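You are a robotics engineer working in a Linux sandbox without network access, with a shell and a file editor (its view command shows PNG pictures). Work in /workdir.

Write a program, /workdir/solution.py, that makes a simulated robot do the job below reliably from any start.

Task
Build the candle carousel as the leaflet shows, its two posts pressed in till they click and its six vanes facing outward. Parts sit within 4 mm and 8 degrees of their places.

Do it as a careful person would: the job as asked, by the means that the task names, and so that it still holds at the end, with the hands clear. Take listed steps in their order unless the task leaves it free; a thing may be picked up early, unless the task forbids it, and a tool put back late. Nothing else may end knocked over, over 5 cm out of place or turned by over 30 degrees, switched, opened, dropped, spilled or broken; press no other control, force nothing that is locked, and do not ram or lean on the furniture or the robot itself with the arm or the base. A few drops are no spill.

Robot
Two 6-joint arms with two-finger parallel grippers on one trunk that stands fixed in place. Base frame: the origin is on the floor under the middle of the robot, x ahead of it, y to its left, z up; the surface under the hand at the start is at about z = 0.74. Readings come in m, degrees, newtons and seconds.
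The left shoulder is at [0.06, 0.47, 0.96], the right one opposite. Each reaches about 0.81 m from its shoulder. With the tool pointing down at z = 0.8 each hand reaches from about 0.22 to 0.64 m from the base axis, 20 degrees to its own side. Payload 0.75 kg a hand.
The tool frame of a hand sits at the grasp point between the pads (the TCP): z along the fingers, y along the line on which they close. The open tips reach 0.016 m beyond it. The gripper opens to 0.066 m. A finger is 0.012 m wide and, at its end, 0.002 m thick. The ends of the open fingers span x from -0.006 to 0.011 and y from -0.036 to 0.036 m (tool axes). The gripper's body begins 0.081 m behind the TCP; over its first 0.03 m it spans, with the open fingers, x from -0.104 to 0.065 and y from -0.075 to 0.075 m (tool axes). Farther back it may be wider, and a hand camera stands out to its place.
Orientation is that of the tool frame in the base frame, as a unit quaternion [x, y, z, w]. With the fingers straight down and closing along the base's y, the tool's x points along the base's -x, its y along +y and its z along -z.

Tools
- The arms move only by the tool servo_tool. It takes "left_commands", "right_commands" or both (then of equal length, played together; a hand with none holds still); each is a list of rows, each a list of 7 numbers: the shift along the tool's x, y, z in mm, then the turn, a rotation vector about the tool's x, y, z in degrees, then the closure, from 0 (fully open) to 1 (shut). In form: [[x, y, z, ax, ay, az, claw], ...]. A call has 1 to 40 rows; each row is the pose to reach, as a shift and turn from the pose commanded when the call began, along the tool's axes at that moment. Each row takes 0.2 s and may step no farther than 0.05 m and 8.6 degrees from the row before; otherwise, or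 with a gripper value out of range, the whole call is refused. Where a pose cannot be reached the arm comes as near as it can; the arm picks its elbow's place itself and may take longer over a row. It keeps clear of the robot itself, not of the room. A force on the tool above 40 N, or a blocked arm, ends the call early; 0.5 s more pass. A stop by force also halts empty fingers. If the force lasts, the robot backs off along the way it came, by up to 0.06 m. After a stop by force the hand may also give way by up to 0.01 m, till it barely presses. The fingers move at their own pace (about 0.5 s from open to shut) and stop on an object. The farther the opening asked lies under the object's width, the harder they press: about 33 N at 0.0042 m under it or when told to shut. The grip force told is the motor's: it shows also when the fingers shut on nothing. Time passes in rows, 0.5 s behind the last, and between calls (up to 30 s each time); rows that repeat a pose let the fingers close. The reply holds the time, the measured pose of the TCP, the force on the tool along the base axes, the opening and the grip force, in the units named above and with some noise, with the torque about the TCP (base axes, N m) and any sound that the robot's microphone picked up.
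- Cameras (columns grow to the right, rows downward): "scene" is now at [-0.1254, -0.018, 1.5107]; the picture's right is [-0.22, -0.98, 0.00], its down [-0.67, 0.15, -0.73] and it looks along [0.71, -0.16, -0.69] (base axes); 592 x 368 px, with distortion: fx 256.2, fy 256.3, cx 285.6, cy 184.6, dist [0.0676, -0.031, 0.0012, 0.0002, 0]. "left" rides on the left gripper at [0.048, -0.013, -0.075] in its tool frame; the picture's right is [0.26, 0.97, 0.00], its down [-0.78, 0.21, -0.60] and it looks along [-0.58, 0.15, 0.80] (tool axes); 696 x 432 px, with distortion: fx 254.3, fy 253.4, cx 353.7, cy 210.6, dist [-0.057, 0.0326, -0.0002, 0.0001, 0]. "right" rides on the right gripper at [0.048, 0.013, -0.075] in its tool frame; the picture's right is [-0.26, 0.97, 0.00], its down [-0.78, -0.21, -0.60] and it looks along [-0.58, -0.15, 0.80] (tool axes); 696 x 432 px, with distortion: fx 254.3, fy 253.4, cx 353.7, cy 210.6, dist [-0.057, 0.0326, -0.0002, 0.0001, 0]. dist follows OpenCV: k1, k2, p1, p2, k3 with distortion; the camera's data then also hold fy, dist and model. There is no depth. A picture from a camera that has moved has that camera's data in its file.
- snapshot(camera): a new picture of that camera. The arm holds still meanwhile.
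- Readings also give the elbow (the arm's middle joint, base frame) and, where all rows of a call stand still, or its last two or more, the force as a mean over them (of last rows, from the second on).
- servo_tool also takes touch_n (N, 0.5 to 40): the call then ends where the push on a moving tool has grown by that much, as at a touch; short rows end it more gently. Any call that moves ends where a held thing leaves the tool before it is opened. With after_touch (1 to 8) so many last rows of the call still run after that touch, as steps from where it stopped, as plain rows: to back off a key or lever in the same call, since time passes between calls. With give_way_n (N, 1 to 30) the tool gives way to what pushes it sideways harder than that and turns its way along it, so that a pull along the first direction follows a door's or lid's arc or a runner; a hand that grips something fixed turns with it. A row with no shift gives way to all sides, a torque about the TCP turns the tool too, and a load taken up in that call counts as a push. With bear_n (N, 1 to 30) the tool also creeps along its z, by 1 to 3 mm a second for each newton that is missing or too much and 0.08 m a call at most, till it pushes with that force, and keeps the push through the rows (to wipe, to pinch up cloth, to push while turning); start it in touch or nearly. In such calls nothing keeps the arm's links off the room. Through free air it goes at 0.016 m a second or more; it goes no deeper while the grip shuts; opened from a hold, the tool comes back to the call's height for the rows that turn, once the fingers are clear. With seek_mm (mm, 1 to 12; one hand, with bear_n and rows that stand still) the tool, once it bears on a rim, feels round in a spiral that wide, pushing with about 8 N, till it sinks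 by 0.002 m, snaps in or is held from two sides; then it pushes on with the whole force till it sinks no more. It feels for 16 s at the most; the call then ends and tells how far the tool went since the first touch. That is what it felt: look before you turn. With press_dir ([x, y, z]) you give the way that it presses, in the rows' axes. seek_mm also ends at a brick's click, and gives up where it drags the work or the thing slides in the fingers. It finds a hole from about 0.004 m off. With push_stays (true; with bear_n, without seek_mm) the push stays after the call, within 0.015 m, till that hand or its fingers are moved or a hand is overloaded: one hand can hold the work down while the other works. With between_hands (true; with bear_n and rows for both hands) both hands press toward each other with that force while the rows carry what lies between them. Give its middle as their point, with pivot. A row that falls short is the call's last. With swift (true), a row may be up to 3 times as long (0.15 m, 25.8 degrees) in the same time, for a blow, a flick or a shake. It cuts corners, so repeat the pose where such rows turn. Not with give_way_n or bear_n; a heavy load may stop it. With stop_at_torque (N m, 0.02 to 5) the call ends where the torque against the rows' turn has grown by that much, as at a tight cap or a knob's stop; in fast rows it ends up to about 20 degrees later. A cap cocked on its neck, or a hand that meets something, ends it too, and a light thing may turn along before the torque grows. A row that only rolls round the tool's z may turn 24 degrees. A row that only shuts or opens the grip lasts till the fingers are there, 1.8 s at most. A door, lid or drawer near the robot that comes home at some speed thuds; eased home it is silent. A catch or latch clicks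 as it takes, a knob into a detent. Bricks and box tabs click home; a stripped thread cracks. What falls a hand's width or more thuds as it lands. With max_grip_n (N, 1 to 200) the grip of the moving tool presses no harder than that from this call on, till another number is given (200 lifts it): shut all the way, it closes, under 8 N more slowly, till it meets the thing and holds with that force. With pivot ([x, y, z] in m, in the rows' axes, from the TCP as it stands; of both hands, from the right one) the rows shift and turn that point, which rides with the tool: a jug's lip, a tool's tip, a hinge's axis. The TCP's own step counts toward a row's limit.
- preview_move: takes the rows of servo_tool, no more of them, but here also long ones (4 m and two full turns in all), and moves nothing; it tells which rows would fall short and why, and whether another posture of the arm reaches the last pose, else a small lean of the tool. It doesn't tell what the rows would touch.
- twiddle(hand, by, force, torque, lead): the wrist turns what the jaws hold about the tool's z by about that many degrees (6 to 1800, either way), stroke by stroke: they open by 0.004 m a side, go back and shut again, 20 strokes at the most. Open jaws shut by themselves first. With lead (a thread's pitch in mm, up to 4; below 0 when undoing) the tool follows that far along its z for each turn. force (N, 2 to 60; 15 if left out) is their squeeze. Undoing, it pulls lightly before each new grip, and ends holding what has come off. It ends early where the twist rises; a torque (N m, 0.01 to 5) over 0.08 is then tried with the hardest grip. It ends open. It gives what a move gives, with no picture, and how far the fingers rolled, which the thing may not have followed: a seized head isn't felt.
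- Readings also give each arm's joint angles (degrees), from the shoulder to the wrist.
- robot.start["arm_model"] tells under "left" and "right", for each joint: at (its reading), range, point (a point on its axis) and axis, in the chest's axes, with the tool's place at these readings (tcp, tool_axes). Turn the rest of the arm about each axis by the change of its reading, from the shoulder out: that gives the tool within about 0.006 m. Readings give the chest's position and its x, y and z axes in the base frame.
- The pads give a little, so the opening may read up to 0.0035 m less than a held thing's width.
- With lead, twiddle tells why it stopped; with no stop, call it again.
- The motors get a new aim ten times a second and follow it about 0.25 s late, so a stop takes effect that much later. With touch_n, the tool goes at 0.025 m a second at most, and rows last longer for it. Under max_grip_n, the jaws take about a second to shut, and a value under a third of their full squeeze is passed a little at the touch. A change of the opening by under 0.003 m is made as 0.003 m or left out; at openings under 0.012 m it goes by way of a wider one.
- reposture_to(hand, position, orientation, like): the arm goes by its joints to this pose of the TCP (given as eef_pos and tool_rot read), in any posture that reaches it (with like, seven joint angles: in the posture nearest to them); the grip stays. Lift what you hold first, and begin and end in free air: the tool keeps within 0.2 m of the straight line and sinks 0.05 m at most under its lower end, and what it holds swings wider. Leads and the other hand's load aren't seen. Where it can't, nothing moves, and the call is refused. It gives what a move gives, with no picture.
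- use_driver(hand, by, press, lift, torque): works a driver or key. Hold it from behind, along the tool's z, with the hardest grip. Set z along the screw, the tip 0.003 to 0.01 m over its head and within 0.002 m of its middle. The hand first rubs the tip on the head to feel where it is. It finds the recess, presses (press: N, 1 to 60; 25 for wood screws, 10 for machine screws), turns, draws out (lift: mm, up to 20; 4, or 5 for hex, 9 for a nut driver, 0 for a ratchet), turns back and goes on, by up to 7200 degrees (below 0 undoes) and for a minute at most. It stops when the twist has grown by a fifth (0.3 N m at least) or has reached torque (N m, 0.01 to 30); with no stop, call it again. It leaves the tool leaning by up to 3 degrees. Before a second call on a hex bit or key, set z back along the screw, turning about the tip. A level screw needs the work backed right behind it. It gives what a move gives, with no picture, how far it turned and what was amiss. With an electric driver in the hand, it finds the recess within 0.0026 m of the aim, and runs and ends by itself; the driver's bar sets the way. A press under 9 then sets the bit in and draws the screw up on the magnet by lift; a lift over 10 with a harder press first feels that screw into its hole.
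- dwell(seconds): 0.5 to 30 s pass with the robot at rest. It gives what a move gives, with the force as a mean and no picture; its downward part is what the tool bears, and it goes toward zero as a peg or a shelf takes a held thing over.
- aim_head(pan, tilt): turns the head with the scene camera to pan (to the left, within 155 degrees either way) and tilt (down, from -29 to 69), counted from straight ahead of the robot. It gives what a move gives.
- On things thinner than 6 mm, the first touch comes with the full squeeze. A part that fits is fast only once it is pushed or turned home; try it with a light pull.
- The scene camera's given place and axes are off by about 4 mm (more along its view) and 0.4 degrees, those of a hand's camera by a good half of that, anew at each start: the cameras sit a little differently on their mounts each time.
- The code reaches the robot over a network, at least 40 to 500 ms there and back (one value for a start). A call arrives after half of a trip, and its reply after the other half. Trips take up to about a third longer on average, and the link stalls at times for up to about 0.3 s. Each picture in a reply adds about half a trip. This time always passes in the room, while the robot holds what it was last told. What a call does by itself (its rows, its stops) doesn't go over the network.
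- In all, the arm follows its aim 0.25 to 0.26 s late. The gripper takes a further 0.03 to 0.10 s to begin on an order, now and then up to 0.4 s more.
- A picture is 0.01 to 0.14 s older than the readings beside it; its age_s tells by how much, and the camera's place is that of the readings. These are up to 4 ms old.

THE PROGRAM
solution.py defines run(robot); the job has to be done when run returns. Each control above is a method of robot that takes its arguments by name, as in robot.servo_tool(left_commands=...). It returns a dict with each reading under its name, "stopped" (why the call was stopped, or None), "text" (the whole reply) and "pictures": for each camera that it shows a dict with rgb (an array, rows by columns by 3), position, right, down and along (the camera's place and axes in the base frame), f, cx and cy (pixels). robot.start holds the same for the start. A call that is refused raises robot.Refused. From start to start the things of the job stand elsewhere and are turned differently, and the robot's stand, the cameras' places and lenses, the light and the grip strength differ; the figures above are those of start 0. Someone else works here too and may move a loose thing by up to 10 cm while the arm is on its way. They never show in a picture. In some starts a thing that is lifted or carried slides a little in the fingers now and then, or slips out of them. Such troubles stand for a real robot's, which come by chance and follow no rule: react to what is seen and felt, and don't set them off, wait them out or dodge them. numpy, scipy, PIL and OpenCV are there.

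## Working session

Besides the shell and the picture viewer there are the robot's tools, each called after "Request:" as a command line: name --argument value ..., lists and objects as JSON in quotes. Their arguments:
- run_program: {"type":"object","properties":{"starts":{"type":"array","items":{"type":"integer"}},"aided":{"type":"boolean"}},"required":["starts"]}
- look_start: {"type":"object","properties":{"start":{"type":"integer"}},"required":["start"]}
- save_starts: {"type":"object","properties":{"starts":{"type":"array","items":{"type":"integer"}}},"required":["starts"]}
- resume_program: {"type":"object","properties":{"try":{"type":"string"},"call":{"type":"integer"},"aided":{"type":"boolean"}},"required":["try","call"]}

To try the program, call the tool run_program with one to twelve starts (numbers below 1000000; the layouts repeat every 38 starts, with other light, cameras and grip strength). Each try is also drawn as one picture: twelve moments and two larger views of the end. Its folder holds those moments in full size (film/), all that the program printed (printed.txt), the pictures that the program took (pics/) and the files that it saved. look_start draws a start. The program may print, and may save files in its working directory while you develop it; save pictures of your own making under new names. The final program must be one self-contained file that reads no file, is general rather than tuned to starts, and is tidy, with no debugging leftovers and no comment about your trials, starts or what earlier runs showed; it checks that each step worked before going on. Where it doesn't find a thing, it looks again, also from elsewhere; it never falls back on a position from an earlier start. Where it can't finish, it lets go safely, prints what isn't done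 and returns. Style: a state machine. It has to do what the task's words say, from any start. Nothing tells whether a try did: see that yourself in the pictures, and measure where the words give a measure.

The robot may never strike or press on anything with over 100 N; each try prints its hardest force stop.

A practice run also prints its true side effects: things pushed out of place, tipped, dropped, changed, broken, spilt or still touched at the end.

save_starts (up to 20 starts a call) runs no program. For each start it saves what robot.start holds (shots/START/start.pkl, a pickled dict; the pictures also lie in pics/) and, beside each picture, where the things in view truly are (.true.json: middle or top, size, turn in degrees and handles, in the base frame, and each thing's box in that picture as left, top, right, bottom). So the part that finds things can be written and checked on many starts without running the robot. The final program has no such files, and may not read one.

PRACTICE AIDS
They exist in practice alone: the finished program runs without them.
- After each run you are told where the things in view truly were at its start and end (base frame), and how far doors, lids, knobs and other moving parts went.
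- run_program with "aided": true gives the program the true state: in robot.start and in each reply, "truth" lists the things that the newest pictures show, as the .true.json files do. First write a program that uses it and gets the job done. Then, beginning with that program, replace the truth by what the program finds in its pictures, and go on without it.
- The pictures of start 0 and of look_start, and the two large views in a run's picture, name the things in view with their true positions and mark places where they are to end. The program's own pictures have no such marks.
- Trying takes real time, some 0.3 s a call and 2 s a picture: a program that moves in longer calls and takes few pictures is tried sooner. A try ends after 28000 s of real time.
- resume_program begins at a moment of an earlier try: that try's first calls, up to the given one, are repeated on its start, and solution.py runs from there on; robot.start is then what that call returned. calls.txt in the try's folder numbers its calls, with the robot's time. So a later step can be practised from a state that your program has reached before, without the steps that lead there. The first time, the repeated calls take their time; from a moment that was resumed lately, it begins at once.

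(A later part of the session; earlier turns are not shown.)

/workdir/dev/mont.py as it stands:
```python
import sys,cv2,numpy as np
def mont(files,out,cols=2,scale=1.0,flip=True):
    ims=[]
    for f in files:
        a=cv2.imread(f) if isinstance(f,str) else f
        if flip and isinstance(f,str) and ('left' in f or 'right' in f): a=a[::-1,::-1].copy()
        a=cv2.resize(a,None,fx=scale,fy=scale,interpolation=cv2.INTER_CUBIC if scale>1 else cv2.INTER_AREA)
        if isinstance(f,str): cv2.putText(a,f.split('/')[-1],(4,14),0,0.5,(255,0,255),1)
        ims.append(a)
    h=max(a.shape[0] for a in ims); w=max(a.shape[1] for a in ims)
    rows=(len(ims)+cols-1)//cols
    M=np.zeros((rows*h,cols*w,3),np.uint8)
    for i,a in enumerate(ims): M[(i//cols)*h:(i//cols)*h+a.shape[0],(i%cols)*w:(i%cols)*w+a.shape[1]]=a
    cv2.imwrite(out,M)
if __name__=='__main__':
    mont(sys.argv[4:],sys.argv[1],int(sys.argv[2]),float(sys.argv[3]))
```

```bash
cd /workdir; cat dev/models0.py dev/G.json dev/lib.py dev/ba.py; cat solution.py | tail -80
```

```text
G=dict(bx=0,by=0,base_r=100,base_h=14,rec_r=20.5,rec_x=58,rec_y=42,ph_y=74,ph_r=4.3,ch_r=3.3,
 mat_x0=-210,mat_x1=350,mat_y0=-350,mat_y1=350,mat_t=9,
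 rk1_x=-145,rk2_x=-30,rk_w=13,rk_y0=-302,rk_y1=-118,rk_h=14,rk_s=7.5,rk_hy=-210,rk_dy=65,
 pr_x0=80,pr_x1=110,pr_y0=142,pr_y1=352,pr_h=14,
 st_x0=-42,st_x1=22,st_y0=253,st_y1=337,st_h=14,st_r=3.3,st_hx=-10,st_hy=295,
 bl_x0=88,bl_x1=122,bl_y=50,bl_w=5,bl_h=12,
 lf_x=152,lf_y=210,lf_tilt=25,lf_len=300,lf_z=2,
 br_l=85,br_w=12,br_h=9,br_r=4.3,br_c=3.3,br_y=74,
 tl_r=19,tl_h=15,tl_r0=19,
 po_pr=4,po_p=10,po_r=8,po_c0=20,po_m=6.5,po_c1=103,po_s=119,po_t=129,po_tr=4,
 tr_pr=2.5,tr_p=9,tr_r=12,tr_r1=9,tr_z1=20,tr_r2=10,tr_r3=6.8,tr_z2=32,tr_r4=7.6,tr_r5=4.5,tr_z3=45,
 ro_pr=2.5,ro_p=20,ro_r=43,ro_t=26,ro_cr=6.5,ro_c=100,ro_sr=2.5,ro_h=160,ro_hr=3,ro_hy=27,
 hu_r=43,hu_h=14,hu_hr=33,hu_s=7.5,hu_kr=9,hu_k=32,hu_tr=6,hu_t=38,
 va_p=3.3,va_ph=14,va_bx=6,va_by=6,va_h=32,va_z=24,va_pitch=35,va_t=1.25,va_w0=5,va_w1=19,va_x1=60,va_x2=68,va_w2=12,va_x3=65.5,va_w3=17.5)
def kit(g):
    s=Shape(5); s.lathe([(0,0),(g['base_r'],0),(g['base_r'],g['base_h']),(0,g['base_h'])],at=(g['bx'],g['by']))
    for a in (-1,1):
        s.ring(g['ph_r'],g['base_h'],(g['bx'],g['by']+a*g['ph_y']))
        for b in (-1,1): s.ring(g['rec_r'],g['base_h'],(g['bx']+a*g['rec_x'],g['by']+b*g['rec_y']))
    s.ring(g['ch_r'],g['base_h'],(g['bx'],g['by']))
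    for x in (g['rk1_x'],g['rk2_x']):
        s.box(x-g['rk_w'],x+g['rk_w'],g['rk_y0'],g['rk_y1'],0,g['rk_h'])
        for k in (-1,0,1): s.square(g['rk_s'],g['rk_h'],(x,g['rk_hy']+k*g['rk_dy']))
    s.box(g['pr_x0'],g['pr_x1'],g['pr_y0'],g['pr_y1'],0,g['pr_h'])
    s.box(g['st_x0'],g['st_x1'],g['st_y0'],g['st_y1'],0,g['st_h']); s.ring(g['st_r'],g['st_h'],(g['st_hx'],g['st_hy']))
    for a in (-1,1): s.box(g['bl_x0'],g['bl_x1'],-225+a*g['bl_y']-g['bl_w'],-225+a*g['bl_y']+g['bl_w'],0,g['bl_h'])
    s.step=10
    s.box(g['mat_x0'],g['mat_x1'],g['mat_y0'],g['mat_y1'],-g['mat_t'],0)
    s.box(0,3,-g['lf_y'],g['lf_y'],0,g['lf_len'],R=turn(Y,g['lf_tilt']*DEG),p=(g['lf_x'],0,g['lf_z']))
    return s.done()
def bridge(g):
    s=Shape(4); s.box(-g['br_w'],g['br_w'],-g['br_l'],g['br_l'],0,g['br_h'])
    s.ring(g['br_c'],g['br_h'])
    for a in (-1,1): s.ring(g['br_r'],g['br_h'],(0,a*g['br_y']))
    return s.done()
def tealight(g):
    s=Shape(3); s.lathe([(0,0),(g['tl_r0'],0),(g['tl_r'],g['tl_h']),(0,g['tl_h'])]); return s.done()
def post(g):
    s=Shape(3); s.lathe([(0,0),(g['po_pr'],0),(g['po_pr'],g['po_p']),(g['po_r'],g['po_p']),(g['po_r'],g['po_s']),(g['po_tr'],g['po_s']),(g['po_tr'],g['po_t']),(0,g['po_t'])]); return s.done()
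def tree(g):
    s=Shape(2.5); s.lathe([(0,0),(g['tr_pr'],0),(g['tr_pr'],g['tr_p']),(g['tr_r'],g['tr_p']),(g['tr_r1'],g['tr_z1']),(g['tr_r2'],g['tr_z1']),(g['tr_r3'],g['tr_z2']),(g['tr_r4'],g['tr_z2']),(g['tr_r5'],g['tr_z3']),(.3,52),(0,52)]); return s.done()
def rotor(g):
    s=Shape(4); s.lathe([(0,0),(g['ro_pr'],0),(g['ro_pr'],g['ro_p']),(g['ro_r'],g['ro_p']),(g['ro_r'],g['ro_t']),(g['ro_cr'],g['ro_t']),(g['ro_cr'],g['ro_c']),(g['ro_sr'],g['ro_c']),(g['ro_sr'],g['ro_h']),(0,g['ro_h'])])
    for a in (-1,1): s.ring(g['ro_hr'],g['ro_t'],(a*g['ro_hy'],0))
    return s.done()
def hub(g):
    s=Shape(3.5); s.lathe([(0,0),(g['hu_r'],0),(g['hu_r'],g['hu_h']),(g['hu_kr'],g['hu_h']),(g['hu_kr'],g['hu_k']),(g['hu_tr'],g['hu_t']),(0,g['hu_t'])])
    for k in range(6): s.square(g['hu_s'],g['hu_h'],g['hu_hr']*turn(Z,k*60*DEG)[:2,0],k*60*DEG)
    return s.done()
def vane(g):
    s=Shape(2.5); p=g['va_p']; s.box(-p,p,-p,p,0,g['va_ph'],hidden=('top',)); s.box(-g['va_bx'],g['va_bx'],-g['va_by'],g['va_by'],g['va_ph'],g['va_h'])
    half=[(g['va_bx'],g['va_w0']),(g['va_x1'],g['va_w1']),(g['va_x3'],g['va_w3']),(g['va_x2'],g['va_w2'])]
    s.prism([(x,-w) for x,w in half]+half[::-1],-g['va_t'],g['va_t'],turn(X,g['va_pitch']*DEG),(0,0,g['va_z']),hidden=(7,))
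    return s.done()
MK=dict(kit=kit,bridge=bridge,tealight=tealight,post=post,tree=tree,rotor=rotor,hub=hub,vane=vane)
{"bx": 0, "by": 0, "base_r": 96.30357882575379, "base_h": 17.03668793939186, "rec_r": 20.16123914377244, "rec_x": 58.140946036224356, "rec_y": 40.70517448138975, "ph_y": 72.05761293511027, "ph_r": 3.798104064639069, "ch_r": 2.932081248546359, "mat_x0": -199.37547735367392, "mat_x1": 358.52718216143, "mat_y0": -349.4975896701307, "mat_y1": 349.8146648507252, "mat_t": 9, "rk1_x": -139.99020544971359, "rk2_x": -24.896795959135833, "rk_w": 12.088461153924166, "rk_y0": -305.01799185984777, "rk_y1": -124.96251509007753, "rk_h": 15.64188182028019, "rk_s": 7.189444880019519, "rk_hy": -215, "rk_dy": 65, "pr_x0": 84.10891996939046, "pr_x1": 116.55861239158733, "pr_y0": 140.1713473776404, "pr_y1": 345.14999652378384, "pr_h": 15.426681399018499, "st_x0": -34.80210163335808, "st_x1": 25.055449131800774, "st_y0": 250.32008560889733, "st_y1": 330.24531128236464, "st_h": 17.57509704138383, "st_r": 4.06812633544835, "st_hx": -5, "st_hy": 290, "bl_x0": 90.55792412897033, "bl_x1": 130.1256479612515, "bl_y": 49.98708288201654, "bl_w": 5.895853606548646, "bl_h": 11.496515734997713, "lf_x": 156.88147834035354, "lf_y": 210.13880259323764, "lf_tilt": 29.944245878521993, "lf_len": 300.3324194822525, "lf_z": 5.47723476295873, "br_l": 85, "br_w": 12.070941548835824, "br_h": 8.729465418361103, "br_r": 4.141853830973463, "br_c": 3.4161923168536017, "br_y": 71.96130514850476, "tl_r": 19.019482095046527, "tl_h": 15.699174063475095, "tl_r0": 18.816789418896438, "po_pr": 4, "po_p": 10.00000000001656, "po_r": 8.001956143076377, "po_c0": 20.383330441130713, "po_m": 7.993379468541322, "po_c1": 104.09616724633078, "po_s": 117.74095650389076, "po_t": 129, "po_tr": 3.883036818935241, "tr_pr":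 2.5, "tr_p": 7.695403041802174, "tr_r": 11.707569456422103, "tr_r1": 9.741269440752934, "tr_z1": 20.743699909661878, "tr_r2": 9.599209236609521, "tr_r3": 7.211333928344101, "tr_z2": 33.79022732433777, "tr_r4": 7.0841710950397685, "tr_r5": 5.909279229226787, "tr_z3": 42.51133775050502, "ro_pr": 2.5, "ro_p": 19.143241190709823, "ro_r": 43.04825939023933, "ro_t": 25.285828837818638, "ro_cr": 7.0417450967166095, "ro_c": 99.22807194766527, "ro_sr": 2.8749397716845735, "ro_h": 160, "ro_hr": 2.9227916175261184, "ro_hy": 29.113985942199253, "hu_r": 42.57483875998795, "hu_h": 15.193104489265048, "hu_hr": 33.04374583811086, "hu_s": 7.272584080293026, "hu_kr": 9.638422284249076, "hu_k": 33.16923893653401, "hu_tr": 5.864193254752453, "hu_t": 38, "va_p": 3.3, "va_ph": 13.999999999991566, "va_bx": 5.783401120040272, "va_by": 5.868458552481016, "va_h": 35.824600956555386, "va_z": 27.000990156956924, "va_pitch": 25.494986589455237, "va_t": 0.6805346975525791, "va_w0": 5.3738030535456405, "va_w1": 18.435746559572575, "va_x1": 57.242265501932906, "va_x2": 67.97522894489124, "va_w2": 10.676178795309164, "va_x3": 63.761449484973994, "va_w3": 16.694232391551687}import sys,pickle,json,time,os
sys.path.insert(0,'/workdir/dev')
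for f in ['a_geom','b_shape','d_view']: exec(compile(open(f'/workdir/src/{f}.py').read(),f,'exec'))
exec(open('/workdir/dev/models0.py').read())
if os.path.exists('/workdir/dev/G.json'): G.update(json.load(open('/workdir/dev/G.json')))
from mont import mont
np.set_printoptions(precision=2,suppress=True,linewidth=200)
def dark_mask(v):
    rgb=cv2.GaussianBlur(v.rgb,(0,0),1.2).astype(int); mx=rgb.max(2); mn=rgb.min(2)
    d=((mx<95)&(mx-mn<10+mx*.15)).astype(np.uint8); d=cv2.morphologyEx(d,cv2.MORPH_OPEN,np.ones((5,5)))
    n,lab,st,_=cv2.connectedComponentsWithStats(d); m=np.isin(lab,[i for i in range(1,n) if st[i,4]>3000])
    return cv2.dilate(m.astype(np.uint8),np.ones((9,9)))>0
def overlay(v,bodies,others=(),s=2,crop=None,flip=True):
    im=cv2.resize(v.rgb[...,::-1],None,fx=s,fy=s,interpolation=cv2.INTER_CUBIC)
    for b in bodies:
        _,P,t,w=v.edges_of(b,(*bodies,*others))
        for (u,vv),ww in zip((v.project(P)[0]+.5)*s-.5,w): cv2.circle(im,(int(u*16),int(vv*16)),16 if s>1.5 else 10,(255,0,255) if ww>.5 else (255,100,0),-1,cv2.LINE_AA,4)
    if crop is not None:
        c,r=crop; c=np.clip(np.array(c),r,v.size-r); im=im[int((c[1]-r)*s):int((c[1]+r)*s),int((c[0]-r)*s):int((c[0]+r)*s)]
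    return im[::-1,::-1].copy() if flip else im
def coarse_cam(v,bodies,rng=6.):
    E=[]
    f=v.free; v.free=np.ones_like(f)
    for b in bodies: E.append(v.edges_of(b,bodies)[1:])
    v.free=f
    P,t,w=(np.concatenate(x) for x in zip(*E))
    for slack,span,st in [(4,rng,1.),(2,1.,.5)]:
        g=np.arange(-span,span+.01,st); d=np.array([(0,0,0,a,b,c) for a in g for b in g for c in g[abs(g)<=4][::2 if slack>2 else 1]])*DEG
        d[:,3:]=d[:,3:]@v.T[:3,:3].T
        Ts=nudged(v.T,d); uv=v.project(P,Ts)[0]; n=v.normals(P,t)[1]
        sc=(v.response(uv,n,slack,.25)*w).sum(1); v.T=Ts[np.argmax(sc)]
exec(open('dev/lib.py').read())
NAME={'red tealight':'tealight','carousel rotor':'rotor','little tree':'tree','bridge bar':'bridge','vane hub':'hub','carousel vane':'vane','carousel post':'post'}
def truth_things(st):
    seen={}
    for c in ['scene','left','right']:
        for x in json.load(open(f'shots/{st}/pics/000_{c}.true.json'))['things']: seen[(x['name'],tuple(x['centre']))]=x
    return list(seen.values())
def scene(st,K,S):
    B=[Body(S['kit'],K)]; B[0].kind='kit'
    for x in truth_things(st):
        k=NAME[x['name']]; c=np.array(x['centre'])
        if x['tilt']>3: continue
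        h={'tealight':16,'rotor':160,'tree':52,'bridge':9,'hub':38,'post':129,'vane':36}[k]*MM
        p=c-Z*h/2; yaw=(x['yaw']+(90 if k=='bridge' else 0))*DEG
        if k=='vane': p=p-X*.031
        if k in('tealight','rotor','hub','vane'): p[2]=.749
        if k=='bridge': p[2]=.761
        if k=='rotor': yaw=x['yaw']*DEG
        hold=holding([.4,.4,.1 if k in('tealight','rotor','hub','vane') else .4],[2,2,2] if k=='vane' else [.1,.1,1.])
        b=Body(S[k],pose(turn(Z,yaw),p),hold); b.kind=k; B.append(b)
        if k=='post': b=Body(S[k],pose(p=p-Y*.05),holding([.4,2,.4],.1)); b.kind=k; B.append(b)
    return B
def ba(V,BB,free_keys,reach,noise=2.):
    """V: views with .st ; BB: dict st->bodies"""
    S={k:f(G) for k,f in MK.items()}
    for B in BB.values():
        for b in B: b.shape=S[b.kind]
    keys=list(free_keys); dS={k:[] for k in MK}
    import inspect
    for i,key in enumerate(keys):
        g=dict(G); g[key]+=1e-4
        for k in MK:
            if KEYS[k] and key in KEYS[k]: dS[k].append((i,MK[k](g)))
    fr=[f for f in list(V)+[b for B in BB.values() for b in B] if f.hold is not None]
    n=len(keys); sl={id(f):np.arange(n+6*i,n+6*i+6) for i,f in enumerate(fr)}; N=n+6*len(fr)
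    H=np.zeros((N,N)); g=np.zeros(N); H[range(n),range(n)]=1/3.**2
    for f in fr:
        s=sl[id(f)]; H[np.ix_(s,s)]=f.hold.T@f.hold; g[s]=f.hold.T@f.hold@gap(f.prior,f.T)
    for v in V:
        for b in BB[v.st]:
            idx,P,t,w=v.edges_of(b,BB[v.st])
            if len(P)<3: continue
            uv,nn=v.normals(P,t)[:2]; off,sure=v.find_edges(uv,nn,reach); w=w*sure/(1+(off/(.3*reach))**2)/noise**2
            pull=v.pull(P,nn); eye=apply(inv(b.T),v.T[:3,3]); P0=b.shape.outline(eye)[0]
            cols=[];J=[]
            for i,s2 in dS[b.kind]:
                P1=s2.outline(eye)[0]
                if P1.shape==P0.shape: cols.append(i); J.append(np.sum((P1-P0)[idx]@b.T[:3,:3].T*pull,1)/1e-4)
            for f,sg in((v,-1),(b,1)):
                if f.hold is not None: cols+=list(sl[id(f)]); J+=list((sg*np.c_[pull,np.cross(P-f.T[:3,3],pull)]).T)
            J=np.array(J); H[np.ix_(cols,cols)]+=(J*w)@J.T; g[cols]+=J@(w*off)
    d=np.linalg.solve(H,g)
    for i,key in enumerate(keys): G[key]+=d[i]
    for f in fr: f.T=nudged(f.T,d[sl[id(f)]])
    sd=np.sqrt(np.diag(np.linalg.inv(H)))[:n]
    return dict(zip(keys,sd))
class Spy(dict):
    def __getitem__(s,k): s.used.add(k); return dict.__getitem__(s,k)
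KEYS={}
for k,f in MK.items():
    sp=Spy(G); sp.used=set(); f(sp); KEYS[k]=sp.used
def load(sel=None):
    out=pickle.load(open('dev/views.pkl','rb')); S={k:f(G) for k,f in MK.items()}; V=[];BB={}
    for l in out:
        if l['st'] not in BB: BB[l['st']]=scene(l['st'],l['K'],S)
        v=View(l['pic'],hold=holding(6,4)); v.free&=~dark_mask(v); v.T=l['T']; v.st=l['st']; v.l=l; V.append(v)
    if os.path.exists('dev/bodies.pkl'):
        for st,Ts in pickle.load(open('dev/bodies.pkl','rb')).items():
            for b,T in zip(BB[st],Ts): b.T=T
    return V,BB
def save(V,BB):
    for v in V: v.l['T']=v.T
    pickle.dump([v.l for v in V],open('dev/views.pkl','wb')); json.dump(G,open('dev/G.json','w'))
    pickle.dump({st:[b.T for b in B] for st,B in BB.items()},open('dev/bodies.pkl','wb'))
    J=np.array([np.r_[np.cross(a,p-o),a] for a,o in zip(ax,pt)]).T
    return TT(R,p),J,ax,pt
def ik(side,T):
    w=T[:3,3]-T[:3,2]*L3-SH[side]; r=np.hypot(w[0],w[1]); d=np.linalg.norm(w)
    c=(d*d-L1*L1-L2*L2)/(2*L1*L2)
    if c>1: return None
    b=np.arccos(c); q1=np.arctan2(w[1],w[0])
    u=np.arctan2(r,w[2])-np.arctan2(L2*np.sin(b),L1+L2*np.cos(b))
    q2=u-A1; q3=b+A1
    M=(rz(q1)@ry(q2+q3)).T@T[:3,:3]
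    return np.array([q1,q2,q3,np.arctan2(M[1,2],M[0,2]),np.arccos(M[2,2]),np.arctan2(M[2,1],-M[2,0])])
def read_T(r,side): return TT(Rot.from_quat(r[side+'_tool_rot']).as_matrix(),r[side+'_eef_pos'])
def read_q(r,side):
    a=np.array(r[side+'_joint angles'])[[0,1,3,4,5,6]]*D; s=SG[side]; return a*[s,1,1,s,1,s]
def row(T0,T,claw):
    M=np.linalg.inv(T0)@T
    return [float(x) for x in [*(M[:3,3]*1000),*Rot.from_matrix(M[:3,:3]).as_rotvec(degrees=True),claw]]
class Bot:
    def __init__(s,robot):
        s.robot=robot; s.last=robot.start; s.log=[]
        s.cmd={a:TT(DOWN,read_T(s.last,a)[:3,3]) for a in SH}; s.claw={a:0. for a in SH}
    def play(s,paths,**kw):
        n=max(len(p) for p in paths.values())
        for k in range(0,n,40):
            arg={}
            for a,p in paths.items():
                seg=[p[min(i,len(p)-1)] for i in range(k,min(n,k+40))]
                arg[a+'_commands']=[row(s.cmd[a],T,s.claw[a]) for T in seg]; s.cmd[a]=seg[-1]
            s.last=s.robot.servo_tool(**arg,**kw)
            if s.last['stopped'] or 'reach' in s.last['text']: print(s.last['text'])
        s.log.append(dict(cmd=dict(s.cmd),r={k:v for k,v in s.last.items() if k not in('pictures',)}))
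        return s.last
    def jpath(s,a,q,v=1.):
        q0=ik(a,s.cmd[a]); n=1
        while True:
            P=[fk(a,q0+(q-q0)*k/n) for k in range(n+1)]
            rr=np.array([row(A,B,0) for A,B in zip(P,P[1:])])
            if np.linalg.norm(rr[:,:3],axis=1).max()<45*v and np.linalg.norm(rr[:,3:6],axis=1).max()<8*v: return P[1:]
            n+=1
    def goq(s,v=1.,**qs): return s.play({a:s.jpath(a,q,v) for a,q in qs.items()})
    def go(s,a,T,v=1.):
        q=ik(a,T)
        if q is None: print('no ik',a,T[:3,3]); return None
        return s.goq(v,**{a:q})
    def snap(s,c):
        r=s.robot.snapshot(camera=c); s.log.append(dict(cam=c,pic=r['pictures'][c],truth=r.get('truth'),cmd=dict(s.cmd),r={k:v for k,v in s.last.items() if k!='pictures'})); return r
def gapp(T,T0): return np.r_[(T[:3,3]-T0[:3,3])*1000,Rot.from_matrix(T[:3,:3]@T0[:3,:3].T).as_rotvec(degrees=True)]
def run(robot):
    np.set_printoptions(precision=1,suppress=True,linewidth=200)
    B=Bot(robot); rng=np.random.default_rng(1)
    def err(T): return {a:gapp(read_T(B.last,a),T[a]) for a in SH}
    T={a:TT(DOWN,[.36,-SG[a]*.2,1.0]) for a in SH}; B.goq(**{a:ik(a,T[a]) for a in SH})
    def mv(d,n):
        old={a:read_T(B.last,a) for a in SH}
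        B.play({a:[TT(B.cmd[a][:3,:3],B.cmd[a][:3,3]+np.array(d)*.001*k/n) for k in range(1,n+1)] for a in SH})
        return np.r_[gapp(read_T(B.last,'left'),old['left'])[:3],gapp(read_T(B.last,'right'),old['right'])[:3]]
    for d,n in [((0,0,0),1),((0,0,0),6),((0,0,-.5),1),((0,0,-2),1),((0,0,-2),8),((0,0,-6),1),((0,0,-6),8),((0,.5,0),1),((0,2,0),1),((0,2,0),8)]:
        if any(d): mv(-np.sign(d)*25,1); mv(np.sign(d)*20,2)
        R=np.array([mv(d,n) for k in range(7)]); print(d,n,'mean',R.mean(0),'sd',R.std(0))
        B.goq(**{a:ik(a,T[a]) for a in SH})
    # gripper pictures
    B.goq(left=ik('left',TT(DOWN,[.3,.3,1.02])),right=ik('right',TT(DOWN,[.3,-.3,1.02])))
    B.go('right',TT(DOWN,[.36,-.06,.95]))
    B.go('left',TT(rx(-55*D)@rz(-90*D)@DOWN,[.36,.13,1.0])); 
    for roll in (0,45,90,-90):
        B.go('right',TT(DOWN@rz(roll*D),[.36,-.06,.95])); B.snap('right'); B.snap('left')
    B.go('right',TT(DOWN,[.36,-.06,.95]))
    for c in (.25,.5,.75,.9,1):
        B.claw['right']=c; B.play({'right':[B.cmd['right']]*3}); B.snap('right'); print(c,B.last['right_grip_width'])
    B.go('right',TT(DOWN@rz(90*D),[.36,-.06,.95])); B.snap('left')
    B.go('left',TT(DOWN,[.3,.3,1.02]))
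    # touch
    for kw in (dict(touch_n=3),dict(touch_n=6),dict(bear_n=5),dict(bear_n=5,seek_mm=5)):
        T=TT(DOWN,[.40,-.03,.79]); B.last=robot.reposture_to(hand='right',position=[.4,-.03,.83],orientation=[0,1,0,0]); print(B.last['text'][:0],read_T(B.last,'right')[:3,3]*1000)
        r=robot.servo_tool(right_commands=[[0,0,45,0,0,0,1]]); print(read_T(r,'right')[:3,3]*1000,r['right_contact_force'],r['time_s'])
        r=robot.servo_tool(right_commands=[[0,0,35 if 'touch_n' in kw else 0,0,0,0,1]]*(1 if 'touch_n' in kw else 10),**kw); print(kw,r['text'])
        r=robot.servo_tool(right_commands=[[0,0,0,0,0,0,1]]*3); print(read_T(r,'right')[:3,3]*1000,r['right_contact_force'])
        r=robot.servo_tool(right_commands=[[0,0,-40,0,0,0,1]]); print(read_T(r,'right')[:3,3]*1000,r['right_contact_force'])
    print(robot.preview_move(right_commands=[[0,0,-10,0,0,0,1]]))
    pickle.dump(B.log,open('log.pkl','wb'))
```

View /workdir/start0/pics/000_scene.png

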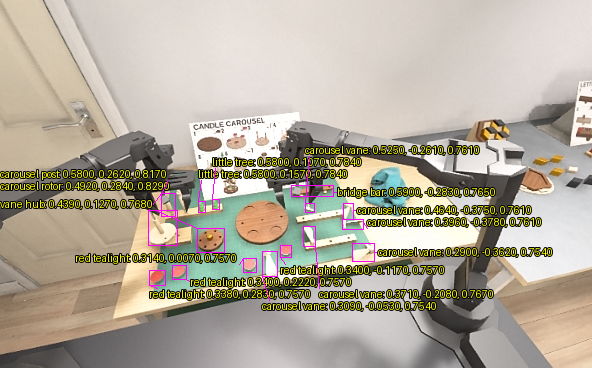

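```bash
cd /workdir; cat dump2.py; ls pics runs runs/009_start4 runs/009_start4/pics; cat dev/mont.py dev/an4.py dev/an5.py; cat shots/0/pics/000_scene.true.json | head -c 1500
```

```text
import json,sys
for s in range(38):
    seen={}
    for c in ['scene','left','right']:
        t=json.load(open(f'shots/{s}/pics/000_{c}.true.json'))
        for x in t['things']: seen[(x['name'],tuple(x['centre']))]=x
    out={}
    for k in sorted(seen):
        x=seen[k]; c=x['centre']
        out.setdefault(x['name'].split()[-1],[]).append(f"({c[0]*1000:.0f},{c[1]*1000:.0f},{c[2]*1000:.0f}"+(f" t{x['tilt']}" if x['tilt'] else '')+")")
    print(s,' '.join(k+':'+''.join(v) for k,v in out.items() if k not in('tree',)))
pics:
m.png
m2.png

runs:
002_start1
004_start0
005_start0
006_start0
006_start5
007_start2
007_start4
007_start6
008_start4
009_start4

runs/009_start4:
calls.txt
film
film.png
log.pkl
pics
printed.txt
solution.py

runs/009_start4/pics:
000_left.json
000_left.png
000_right.json
000_right.png
000_scene.json
000_scene.png
125_right.json
125_right.png
126_left.json
126_left.png
128_right.json
128_right.png
129_left.json
129_left.png
131_right.json
131_right.png
132_left.json
132_left.png
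135_right.json
135_right.png
136_left.json
136_left.png
139_right.json
139_right.png
141_right.json
141_right.png
144_right.json
144_right.png
146_right.json
146_right.png
148_right.json
148_right.png
150_left.json
150_left.png
import sys,cv2,numpy as np
def mont(files,out,cols=2,scale=1.0,flip=True):
    ims=[]
    for f in files:
        a=cv2.imread(f) if isinstance(f,str) else f
        if flip and isinstance(f,str) and ('left' in f or 'right' in f): a=a[::-1,::-1].copy()
        a=cv2.resize(a,None,fx=scale,fy=scale,interpolation=cv2.INTER_CUBIC if scale>1 else cv2.INTER_AREA)
        if isinstance(f,str): cv2.putText(a,f.split('/')[-1],(4,14),0,0.5,(255,0,255),1)
        ims.append(a)
    h=max(a.shape[0] for a in ims); w=max(a.shape[1] for a in ims)
    rows=(len(ims)+cols-1)//cols
    M=np.zeros((rows*h,cols*w,3),np.uint8)
    for i,a in enumerate(ims): M[(i//cols)*h:(i//cols)*h+a.shape[0],(i%cols)*w:(i%cols)*w+a.shape[1]]=a
    cv2.imwrite(out,M)
if __name__=='__main__':
    mont(sys.argv[4:],sys.argv[1],int(sys.argv[2]),float(sys.argv[3]))
exec(open('dev/lib.py').read())
import kin0
from scipy.optimize import least_squares
out=pickle.load(open('dev/views.pkl','rb'))
def tau_g(a,q):
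    T,J,ax,pt=kin0.fk(a,q,True); e,w=pt[2],pt[3]
    masses=[(1,.8,(pt[1]+e)/2),(2,.75,(e+w)/2),(5,.7,w+T[:3,2]*.08-T[:3,0]*.01)]
    return np.array([sum(m*9.81*ax[j]@np.cross(c-pt[j],-Z) for k,m,c in masses if j<=k) for j in range(6)])
U=np.array([MM]*3+[DEG]*3)
for st in (2,4,6):
  for a in ('left','right'):
    L=[l for l in out if l['st']==st and l['cam']==a and l['a'][0]>.66 and np.sqrt(np.trace(l['spread'][:3,:3]))<.0012]
    Q=[];M=[];TG=[];E=[]
    for l in L:
        Tr=kin0.read_T(l['r'],a); M.append(inv(Tr)@camera_pose(l['pic']))
    M0=nudged(M[0],np.mean([gap(m,M[0]) for m in M],0))
    if st==2: print(M0[:3,3]*1000, np.std([gap(m,M0)/U for m in M],0))
    for l in L:
        q=kin0.ik(a,camera_pose(l['pic'])@inv(M0)); Q.append(q); TG.append(tau_g(a,q)); E.append(kin0.ik(a,l['cmd'][a])-q)
    W=1/np.array([.4*MM]*3+[.1*DEG]*3)
    def res(x,mode):
        o=[]
        for l,q,tg,e in zip(L,Q,TG,E):
            y=x[16:]; dq=x[:6]*DEG+np.r_[0,x[12:16]*tg[1:5],0]*DEG
            if mode=='h1': dq=dq+(y[:6]*np.sin(q)+y[6:]*np.cos(q))*DEG
            if mode=='h2': dq=dq+(y[:6]*np.sin(2*q)+y[6:]*np.cos(2*q))*DEG*.3
            T,J,ax,pt=kin0.fk(a,q+dq,True)
            if mode in('base','bl'): T=pose(p=kin0.SH[a])@nudged(np.eye(4),y[:6]*U*[3,3,3,.5,.5,.5])@pose(p=-kin0.SH[a])@T
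            if mode in('len','bl'): T=shifted(T,(unit(pt[2]-pt[1])*y[6]+ax[3]*y[7])*MM*3)
            o.append(gap(l['T'],T@nudged(M0,x[6:12]*U)))
        return np.array(o)
    for mode in ('h1','h2','base','len','bl'):
        pr=np.r_[[1/3]*6,[1/2.]*3,[1/.2]*3,[1/.3]*4,[1/1]*12]
        x=least_squares(lambda x:np.r_[(res(x,mode)*W).ravel(),x*pr],np.zeros(28),max_nfev=6).x; r=res(x,mode)/U
        print(st,a,mode,'rms',np.sqrt((r**2).mean(0)),x[12:24] if mode=='bl' else '',x[:12] if mode=='bl' else '')
exec(open('dev/lib.py').read())
import kin0
def tau_g(a,q):
    T,J,ax,pt=kin0.fk(a,q,True); e,w=pt[2],pt[3]
    masses=[(1,.8,(pt[1]+e)/2),(2,.75,(e+w)/2),(5,.7,w+T[:3,2]*.08-T[:3,0]*.02)]
    return np.array([sum(m*9.81*ax[j]@np.cross(c-pt[j],-Z) for k,m,c in masses if j<=k) for j in range(6)])
for st in (2,4,6):
  log=[l for l in pickle.load(open(f'runs/007_start{st}/log.pkl','rb')) if 'pic' not in l]
  for a in ('left','right'):
    C=np.array([kin0.ik(a,l['cmd'][a]) for l in log]); Q=np.array([kin0.ik(a,kin0.read_T(l['r'],a)) for l in log]); TG=np.array([tau_g(a,q) for q in Q])
    dC=np.r_[C[:1]*0,np.diff(C,axis=0)]/DEG; E=(C-Q)/DEG; s=''
    for j in range(6):
        m=abs(dC[:,j])>3; A=np.c_[np.ones(m.sum()),np.sign(dC[m,j])]
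        if j in(1,2): A=np.c_[A,TG[m,j]-TG[m,j].mean(),(TG[m,j]-TG[m,j].mean())*A[:,1]]
        x=np.linalg.lstsq(A,E[m,j],rcond=None)[0]; s+=f' | J{j+1} {x} r{np.std(E[m,j]-A@x):.2f}'
    print(st,a[0],s.replace('  ',' '))
    m=abs(dC).max(1)>0; A=[];b=[]
    for l,q,e in zip(np.array(log)[m],Q[m],E[m]):
        J=kin0.fk(a,q,True)[1]; P=-np.linalg.pinv(J[:3].T); A.append(np.c_[P*e,P]); b.append(l['r'][a+'_contact_force'])
    A=np.vstack(A); b=np.concatenate(b); x=np.linalg.solve(A.T@A+.01*np.eye(12),A.T@b); print('   kp/deg',x[:6],np.std(b-A@x),np.std(b))
{"time_s": 0.0, "things": [{"name": "red tealight", "centre": [0.34, -0.117, 0.757], "size": [0.038, 0.038, 0.016], "yaw": -122.0, "tilt": 0, "foot_top_z": [0.749, 0.765], "box": [280, 245, 291, 257]}, {"name": "red tealight", "centre": [0.314, 0.007, 0.757], "size": [0.038, 0.038, 0.016], "yaw": -6.0, "tilt": 0, "foot_top_z": [0.749, 0.765], "box": [243, 258, 256, 272]}, {"name": "red tealight", "centre": [0.34, 0.222, 0.757], "size": [0.038, 0.038, 0.016], "yaw": -90.0, "tilt": 0, "foot_top_z": [0.749, 0.765], "box": [172, 265, 186, 279]}, {"name": "red tealight", "centre": [0.338, 0.283, 0.757], "size": [0.038, 0.038, 0.016], "yaw": -96.0, "tilt": 0, "foot_top_z": [0.749, 0.765], "box": [149, 270, 165, 285]}, {"name": "carousel rotor", "centre": [0.492, 0.284, 0.829], "size": [0.086, 0.086, 0.16], "yaw": 26.0, "tilt": 0, "foot_top_z": [0.749, 0.909], "box": [148, 210, 177, 245]}, {"name": "little tree", "centre": [0.58, 0.157, 0.784], "size": [0.024, 0.024, 0.052], "yaw": -90.0, "tilt": 0, "foot_top_z": [0.758, 0.81], "box": [198, 201, 205, 212]}, {"name": "little tree", "centre": [0.58, 0.107, 0.784], "size": [0.024, 0.024, 0.052], "yaw": -90.0, "tilt": 0, "foot_top_z": [0.758, 0.81], "box": [212, 199, 219, 209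]}, {"name": "bridge bar", "centre": [0.59, -0.283, 0.765], "size": [0.17, 0.024, 0.009], "yaw": -90.0, "tilt": 0, "foot_top_z": [0.761, 0.77], "box": [291, 185, 333, 196]}, {"name": "vane hub", "centre": [0.439, 0.127, 0.768], "size": [0.086, 0.085, 0.038], "yaw": 
```

```bash
cd /workdir; python dump2.py; R=runs/009_start4/pics; python dev/mont.py pics/m.png 2 1.0 $R/126_left.png $R/129_left.png $R/132_left.png $R/136_left.png $R/135_right.png $R/144_right.png
```

```text
0 bar:(590,-283,765) post:(580,262,817) rotor:(492,284,829) vane:(290,-362,754 t79)(309,-53,754 t34)(371,-208,767 t2)(396,-378,761 t90)(464,-375,761 t90)(525,-261,761 t90) tealight:(314,7,757)(338,283,757)(340,-117,757)(340,222,757) hub:(439,127,768)
1 bar:(590,-233,765) post:(580,312,817) rotor:(417,259,829) vane:(298,-352,762 t107)(313,-9,761 t90)(332,-251,760 t27)(365,-49,761 t90)(425,-215,771 t90)(491,-405,754 t151) tealight:(335,319,757)(408,168,757)(480,177,757)(498,362,748) hub:(684,276,768)
2 bar:(590,-183,765) post:(580,362,817) rotor:(475,332,829) vane:(323,9,761 t90)(333,-315,753 t57)(385,-153,761 t90)(486,-108,767 t2)(510,-186,761 t90)(529,-332,749 t67) tealight:(302,312,757)(316,100,757)(363,353,757)(584,408,753 t16) hub:(495,217,768)
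3 bar:(590,-383,765) post:(580,162,817) rotor:(472,234,814 t24) vane:(322,-383,764 t42)(332,-507,755 t70)(341,-222,761 t90)(392,-330,761 t90)(513,-462,761 t90)(689,-439,761 t90) tealight:(321,-26,757)(323,116,757)(326,-90,757)(420,106,757) hub:(495,17,768)
4 bar:(590,-283,765) post:(580,262,817) rotor:(475,232,829) vane:(321,-80,761 t90)(334,-338,760 t26)(398,-273,761 t90)(485,-401,754 t74)(486,-273,767 t2)(486,-208,767 t2) tealight:(330,252,757)(336,184,757)(340,46,757)(443,310,752 t15) hub:(495,117,768)
5 bar:(590,-183,765) post:(580,362,817) rotor:(482,379,829) vane:(323,-68,757 t22)(363,-249,759 t37)(371,-173,767 t2)(455,-108,766 t3)(484,-301,761 t90)(531,-222,761 t90) tealight:(306,21,757)(324,149,757)(350,222,757)(361,385,757) hub:(495,217,768)
6 bar:(590,-283,765) post:(580,262,817) rotor:(475,232,829) vane:(334,-278,760 t32)(371,-338,767 t2)(371,-208,767 t2)(377,-453,754 t151)(525,-346,761 t90)(531,-220,761 t90) tealight:(316,214,757)(337,271,757)(343,-48,757)(344,65,757) hub:(489,128,768)
7 bar:(590,-283,765) post:(580,262,817) rotor:(673,284,829) vane:(311,-43,761 t90)(385,-383,761 t90)(485,-229,771 t90)(514,-438,756 t90)(543,-323,761 t90)(666,-349,761 t90) tealight:(306,284,757)(322,199,757)(407,198,757)(534,306,753 t18) hub:(502,134,768)
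8 bar:(590,-283,765) post:(580,262,817) rotor:(435,338,814 t24) vane:(285,-258,754 t80)(339,-343,761 t24)(384,-456,752 t90)(459,-435,749 t62)(486,-208,767 t2)(510,-296,761 t90) tealight:(294,-89,757)(320,141,757)(389,139,757)(662,239,757) hub:(495,117,768)
9 bar:(590,-333,765) post:(580,212,817) rotor:(475,182,829) vane:(322,-193,761 t90)(400,-472,750 t16)(420,-265,763 t8)(491,-468,754 t70)(514,-326,761 t90)(527,-226,761 t90) tealight:(304,201,757)(309,261,748)(340,2,757)(681,152,757) hub:(435,69,768)
10 bar:(590,-383,765) post:(580,162,817) rotor:(669,152,829) vane:(313,-291,761 t90)(342,-381,761 t34)(408,-488,761 t90)(428,-406,772 t90)(490,-301,758 t58)(673,-436,761 t90) tealight:(316,26,757)(320,-195,757)(361,196,756 t30)(407,55,757) hub:(495,17,768)
11 bar:(590,-183,765) post:(580,362,817) rotor:(672,340,829) vane:(370,-307,754 t62)(371,-238,767 t2)(371,-173,767 t2)(372,-123,772 t90)(486,-108,767 t2)(517,-226,761 t90) tealight:(315,-43,757)(320,22,757)(327,298,757)(379,398,755 t25) hub:(431,243,768)
12 bar:(590,-183,765) post:(580,362,817) rotor:(469,391,829) vane:(306,-72,761 t90)(309,-312,755 t82)(371,-173,767 t2)(490,-262,761 t90)(549,-308,761 t90)(651,-245,761 t90) tealight:(313,20,757)(330,313,757)(344,107,757)(395,223,757) hub:(495,217,768)
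13 bar:(590,-283,765) post:(580,262,817) rotor:(449,284,829) vane:(285,-412,747 t38)(327,-244,759 t37)(367,-382,759 t79)(480,-428,749 t56)(486,-208,767 t2)(498,-340,761 t90) tealight:(321,-38,757)(321,304,753 t19)(325,36,757)(333,-100,757) hub:(441,149,768)
14 bar:(590,-183,765) post:(580,362,817) rotor:(492,418,815 t35) vane:(299,-203,762 t103)(332,-113,760 t34)(415,-268,763 t7)(511,-234,761 t90)(517,-311,755 t70)(519,-141,761 t90) tealight:(304,38,757)(329,207,757)(351,362,757)(658,296,757) hub:(459,226,768)
15 bar:(590,-283,765) post:(580,262,817) rotor:(662,288,829) vane:(310,-149,761 t90)(350,-11,761 t90)(376,-250,770 t90)(427,-392,755 t55)(500,-312,770 t90)(551,-216,761 t90) tealight:(313,305,753 t18)(382,302,754 t21)(403,107,757)(530,273,757) hub:(495,117,768)
16 bar:(590,-183,765) post:(580,362,817) rotor:(491,380,829) vane:(334,-326,756 t90)(371,-173,767 t2)(456,-331,754 t151)(467,-194,765 t50)(486,-108,767 t2)(659,-220,761 t90) tealight:(315,409,753 t16)(335,247,757)(505,265,757)(684,310,757) hub:(418,250,768)
17 bar:(590,-283,765) post:(580,262,817) rotor:(504,344,814 t24) vane:(320,-106,761 t90)(349,-381,759 t79)(371,-338,767 t2)(383,-225,763 t7)(453,-436,750 t79)(511,-216,761 t90) tealight:(310,307,753 t17)(316,-44,757)(398,133,757)(678,199,757) hub:(495,117,768)
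18 bar:(590,-283,765) post:(580,262,817) rotor:(510,283,829) vane:(322,-139,761 t90)(343,-429,749 t57)(380,-309,770 t90)(462,-212,760 t29)(467,-441,750 t79)(514,-338,761 t90) tealight:(311,-7,757)(328,209,757)(386,158,757)(396,258,757) hub:(495,117,768)
19 bar:(590,-233,765) post:(580,312,817) rotor:(468,392,814 t21) vane:(331,-80,761 t90)(342,-378,756 t90)(406,-360,756 t106)(438,-254,765 t45)(501,-312,761 t90)(657,-314,761 t90) tealight:(328,36,757)(330,260,757)(343,354,753 t19)(357,178,757) hub:(479,189,768)
20 bar:(590,-283,765) post:(580,262,817) rotor:(487,276,829) vane:(316,-220,773 t90)(335,-75,761 t90)(384,-342,763 t7)(400,-205,761 t90)(499,-348,770 t90)(501,-419,755 t80) tealight:(311,167,757)(341,-148,757)(385,288,757)(411,175,757) hub:(665,212,768)
21 bar:(590,-283,765) post:(580,262,817) rotor:(664,272,829) vane:(320,-62,761 t90)(336,-446,750 t69)(398,-246,761 t90)(411,-398,758 t79)(489,-403,755 t83)(491,-230,761 t90) tealight:(315,289,757)(324,-6,757)(331,60,757)(488,303,754 t20) hub:(438,126,768)
22 bar:(590,-283,765) post:(580,262,817) rotor:(501,277,829) vane:(310,-419,752 t90)(329,7,761 t90)(399,-205,761 t90)(402,-407,754 t69)(486,-208,767 t2)(527,-309,761 t90) tealight:(313,130,757)(383,311,748)(389,117,757)(397,230,757) hub:(505,103,768)
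23 bar:(590,-383,765) post:(580,162,817) rotor:(484,176,829) vane:(310,-347,761 t90)(315,-249,759 t79)(345,-518,754 t68)(371,-373,767 t2)(488,-311,771 t90)(490,-504,754 t66) tealight:(302,35,757)(310,-132,757)(334,-66,757)(383,38,757) hub:(495,17,768)
24 bar:(590,-183,765) post:(580,362,817) rotor:(488,438,814 t24) vane:(340,-280,761 t90)(387,-221,759 t79)(393,-117,761 t90)(409,-329,750 t79)(514,-321,756 t90)(530,-86,761 t90) tealight:(300,69,757)(311,-46,757)(386,308,757)(394,385,757) hub:(454,217,768)
25 bar:(590,-283,765) post:(580,262,817) rotor:(484,275,829) vane:(330,-124,761 t90)(371,-338,767 t2)(371,-273,767 t2)(424,-416,754 t67)(501,-232,761 t90)(530,-384,761 t90) tealight:(310,229,757)(315,17,757)(338,299,755 t24)(345,98,757) hub:(495,117,768)
26 bar:(590,-383,765) post:(580,162,817) rotor:(458,186,829) vane:(320,-175,761 t90)(371,-308,767 t2)(376,-411,758 t59)(409,-545,752 t90)(486,-373,767 t2)(494,-490,761 t90) tealight:(298,81,757)(310,-78,757)(356,29,757)(643,131,757) hub:(498,33,768)
27 bar:(590,-283,765) post:(580,262,817) rotor:(454,342,814 t24) vane:(324,-130,761 t90)(332,-386,761 t90)(352,-198,759 t31)(371,-273,767 t2)(488,-276,771 t90)(518,-335,761 t90) tealight:(305,185,757)(341,36,757)(352,123,757)(394,192,757) hub:(663,262,768)
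28 bar:(590,-283,765) post:(580,262,817) rotor:(440,291,829) vane:(316,-135,761 t90)(377,-390,752 t42)(406,-210,761 t90)(440,-426,756 t90)(486,-338,767 t2)(688,-329,761 t90) tealight:(330,37,757)(335,297,756 t29)(352,104,757)(408,200,757) hub:(495,117,768)
29 bar:(590,-183,765) post:(580,362,817) rotor:(475,332,829) vane:(318,-8,761 t90)(379,-267,758 t56)(390,-205,761 t90)(507,-216,761 t90)(511,-317,754 t67)(528,-78,761 t90) tealight:(341,97,757)(373,346,757)(416,178,757)(638,340,757) hub:(495,217,768)
30 bar:(590,-183,765) post:(580,362,817) rotor:(464,383,829) vane:(292,-163,755 t70)(350,-100,760 t43)(433,-317,756 t106)(442,-162,763 t31)(496,-252,770 t90)(618,-317,753 t55) tealight:(302,202,757)(328,133,757)(330,21,757)(343,407,753 t16) hub:(438,225,768)
31 bar:(540,-233,765) post:(530,312,817) rotor:(386,298,829) vane:(262,-20,761 t90)(281,-216,763 t39)(321,-288,767 t2)(383,-381,749 t62)(398,-174,763 t37)(471,-351,754 t68) tealight:(282,242,757)(291,148,757)(292,67,757)(602,354,753 t19) hub:(445,167,768)
32 bar:(590,-183,765) post:(580,362,817) rotor:(417,355,829) vane:(304,-108,761 t90)(322,-202,768 t62)(349,-356,752 t90)(371,-108,767 t2)(427,-180,773 t90)(487,-266,759 t37) tealight:(305,21,757)(305,242,757)(319,94,757)(382,203,757) hub:(495,217,768)
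33 bar:(590,-183,765) post:(580,362,817) rotor:(475,332,829) vane:(327,96,761 t90)(328,-142,764 t44)(396,-326,759 t123)(403,-230,761 t90)(530,-195,761 t90)(547,-332,750 t68) tealight:(298,137,757)(310,-60,757)(325,345,757)(390,326,757) hub:(495,217,768)
34 bar:(590,-333,765) post:(580,212,817) rotor:(479,237,829) vane:(353,-310,764 t43)(357,-449,756 t72)(421,-455,755 t70)(483,-388,772 t90)(512,-457,755 t70)(524,-253,761 t90) tealight:(302,-201,757)(306,227,757)(375,73,757)(444,92,757) hub:(676,193,768)
35 bar:(590,-183,765) post:(580,362,817) rotor:(484,434,814 t24) vane:(333,3,761 t90)(371,-238,767 t2)(407,-152,761 t90)(431,-321,752 t90)(498,-215,769 t90)(659,-234,761 t90) tealight:(312,64,757)(325,307,757)(336,139,757)(529,305,757) hub:(495,217,768)
36 bar:(590,-283,765) post:(580,262,817) rotor:(475,232,829) vane:(334,-418,754 t62)(371,-273,767 t2)(371,-208,767 t2)(424,-333,771 t90)(468,-294,765 t48)(486,-208,767 t2) tealight:(314,23,757)(316,150,757)(333,-104,757)(402,132,757) hub:(495,117,768)
37 bar:(590,-283,765) post:(580,262,817) rotor:(475,232,829) vane:(316,-230,761 t90)(328,-118,761 t90)(355,-420,750 t79)(481,-375,761 t90)(484,-231,761 t90)(526,-215,761 t90) tealight:(310,1,757)(329,71,757)(335,147,757)(350,242,757) hub:(680,235,768)
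```

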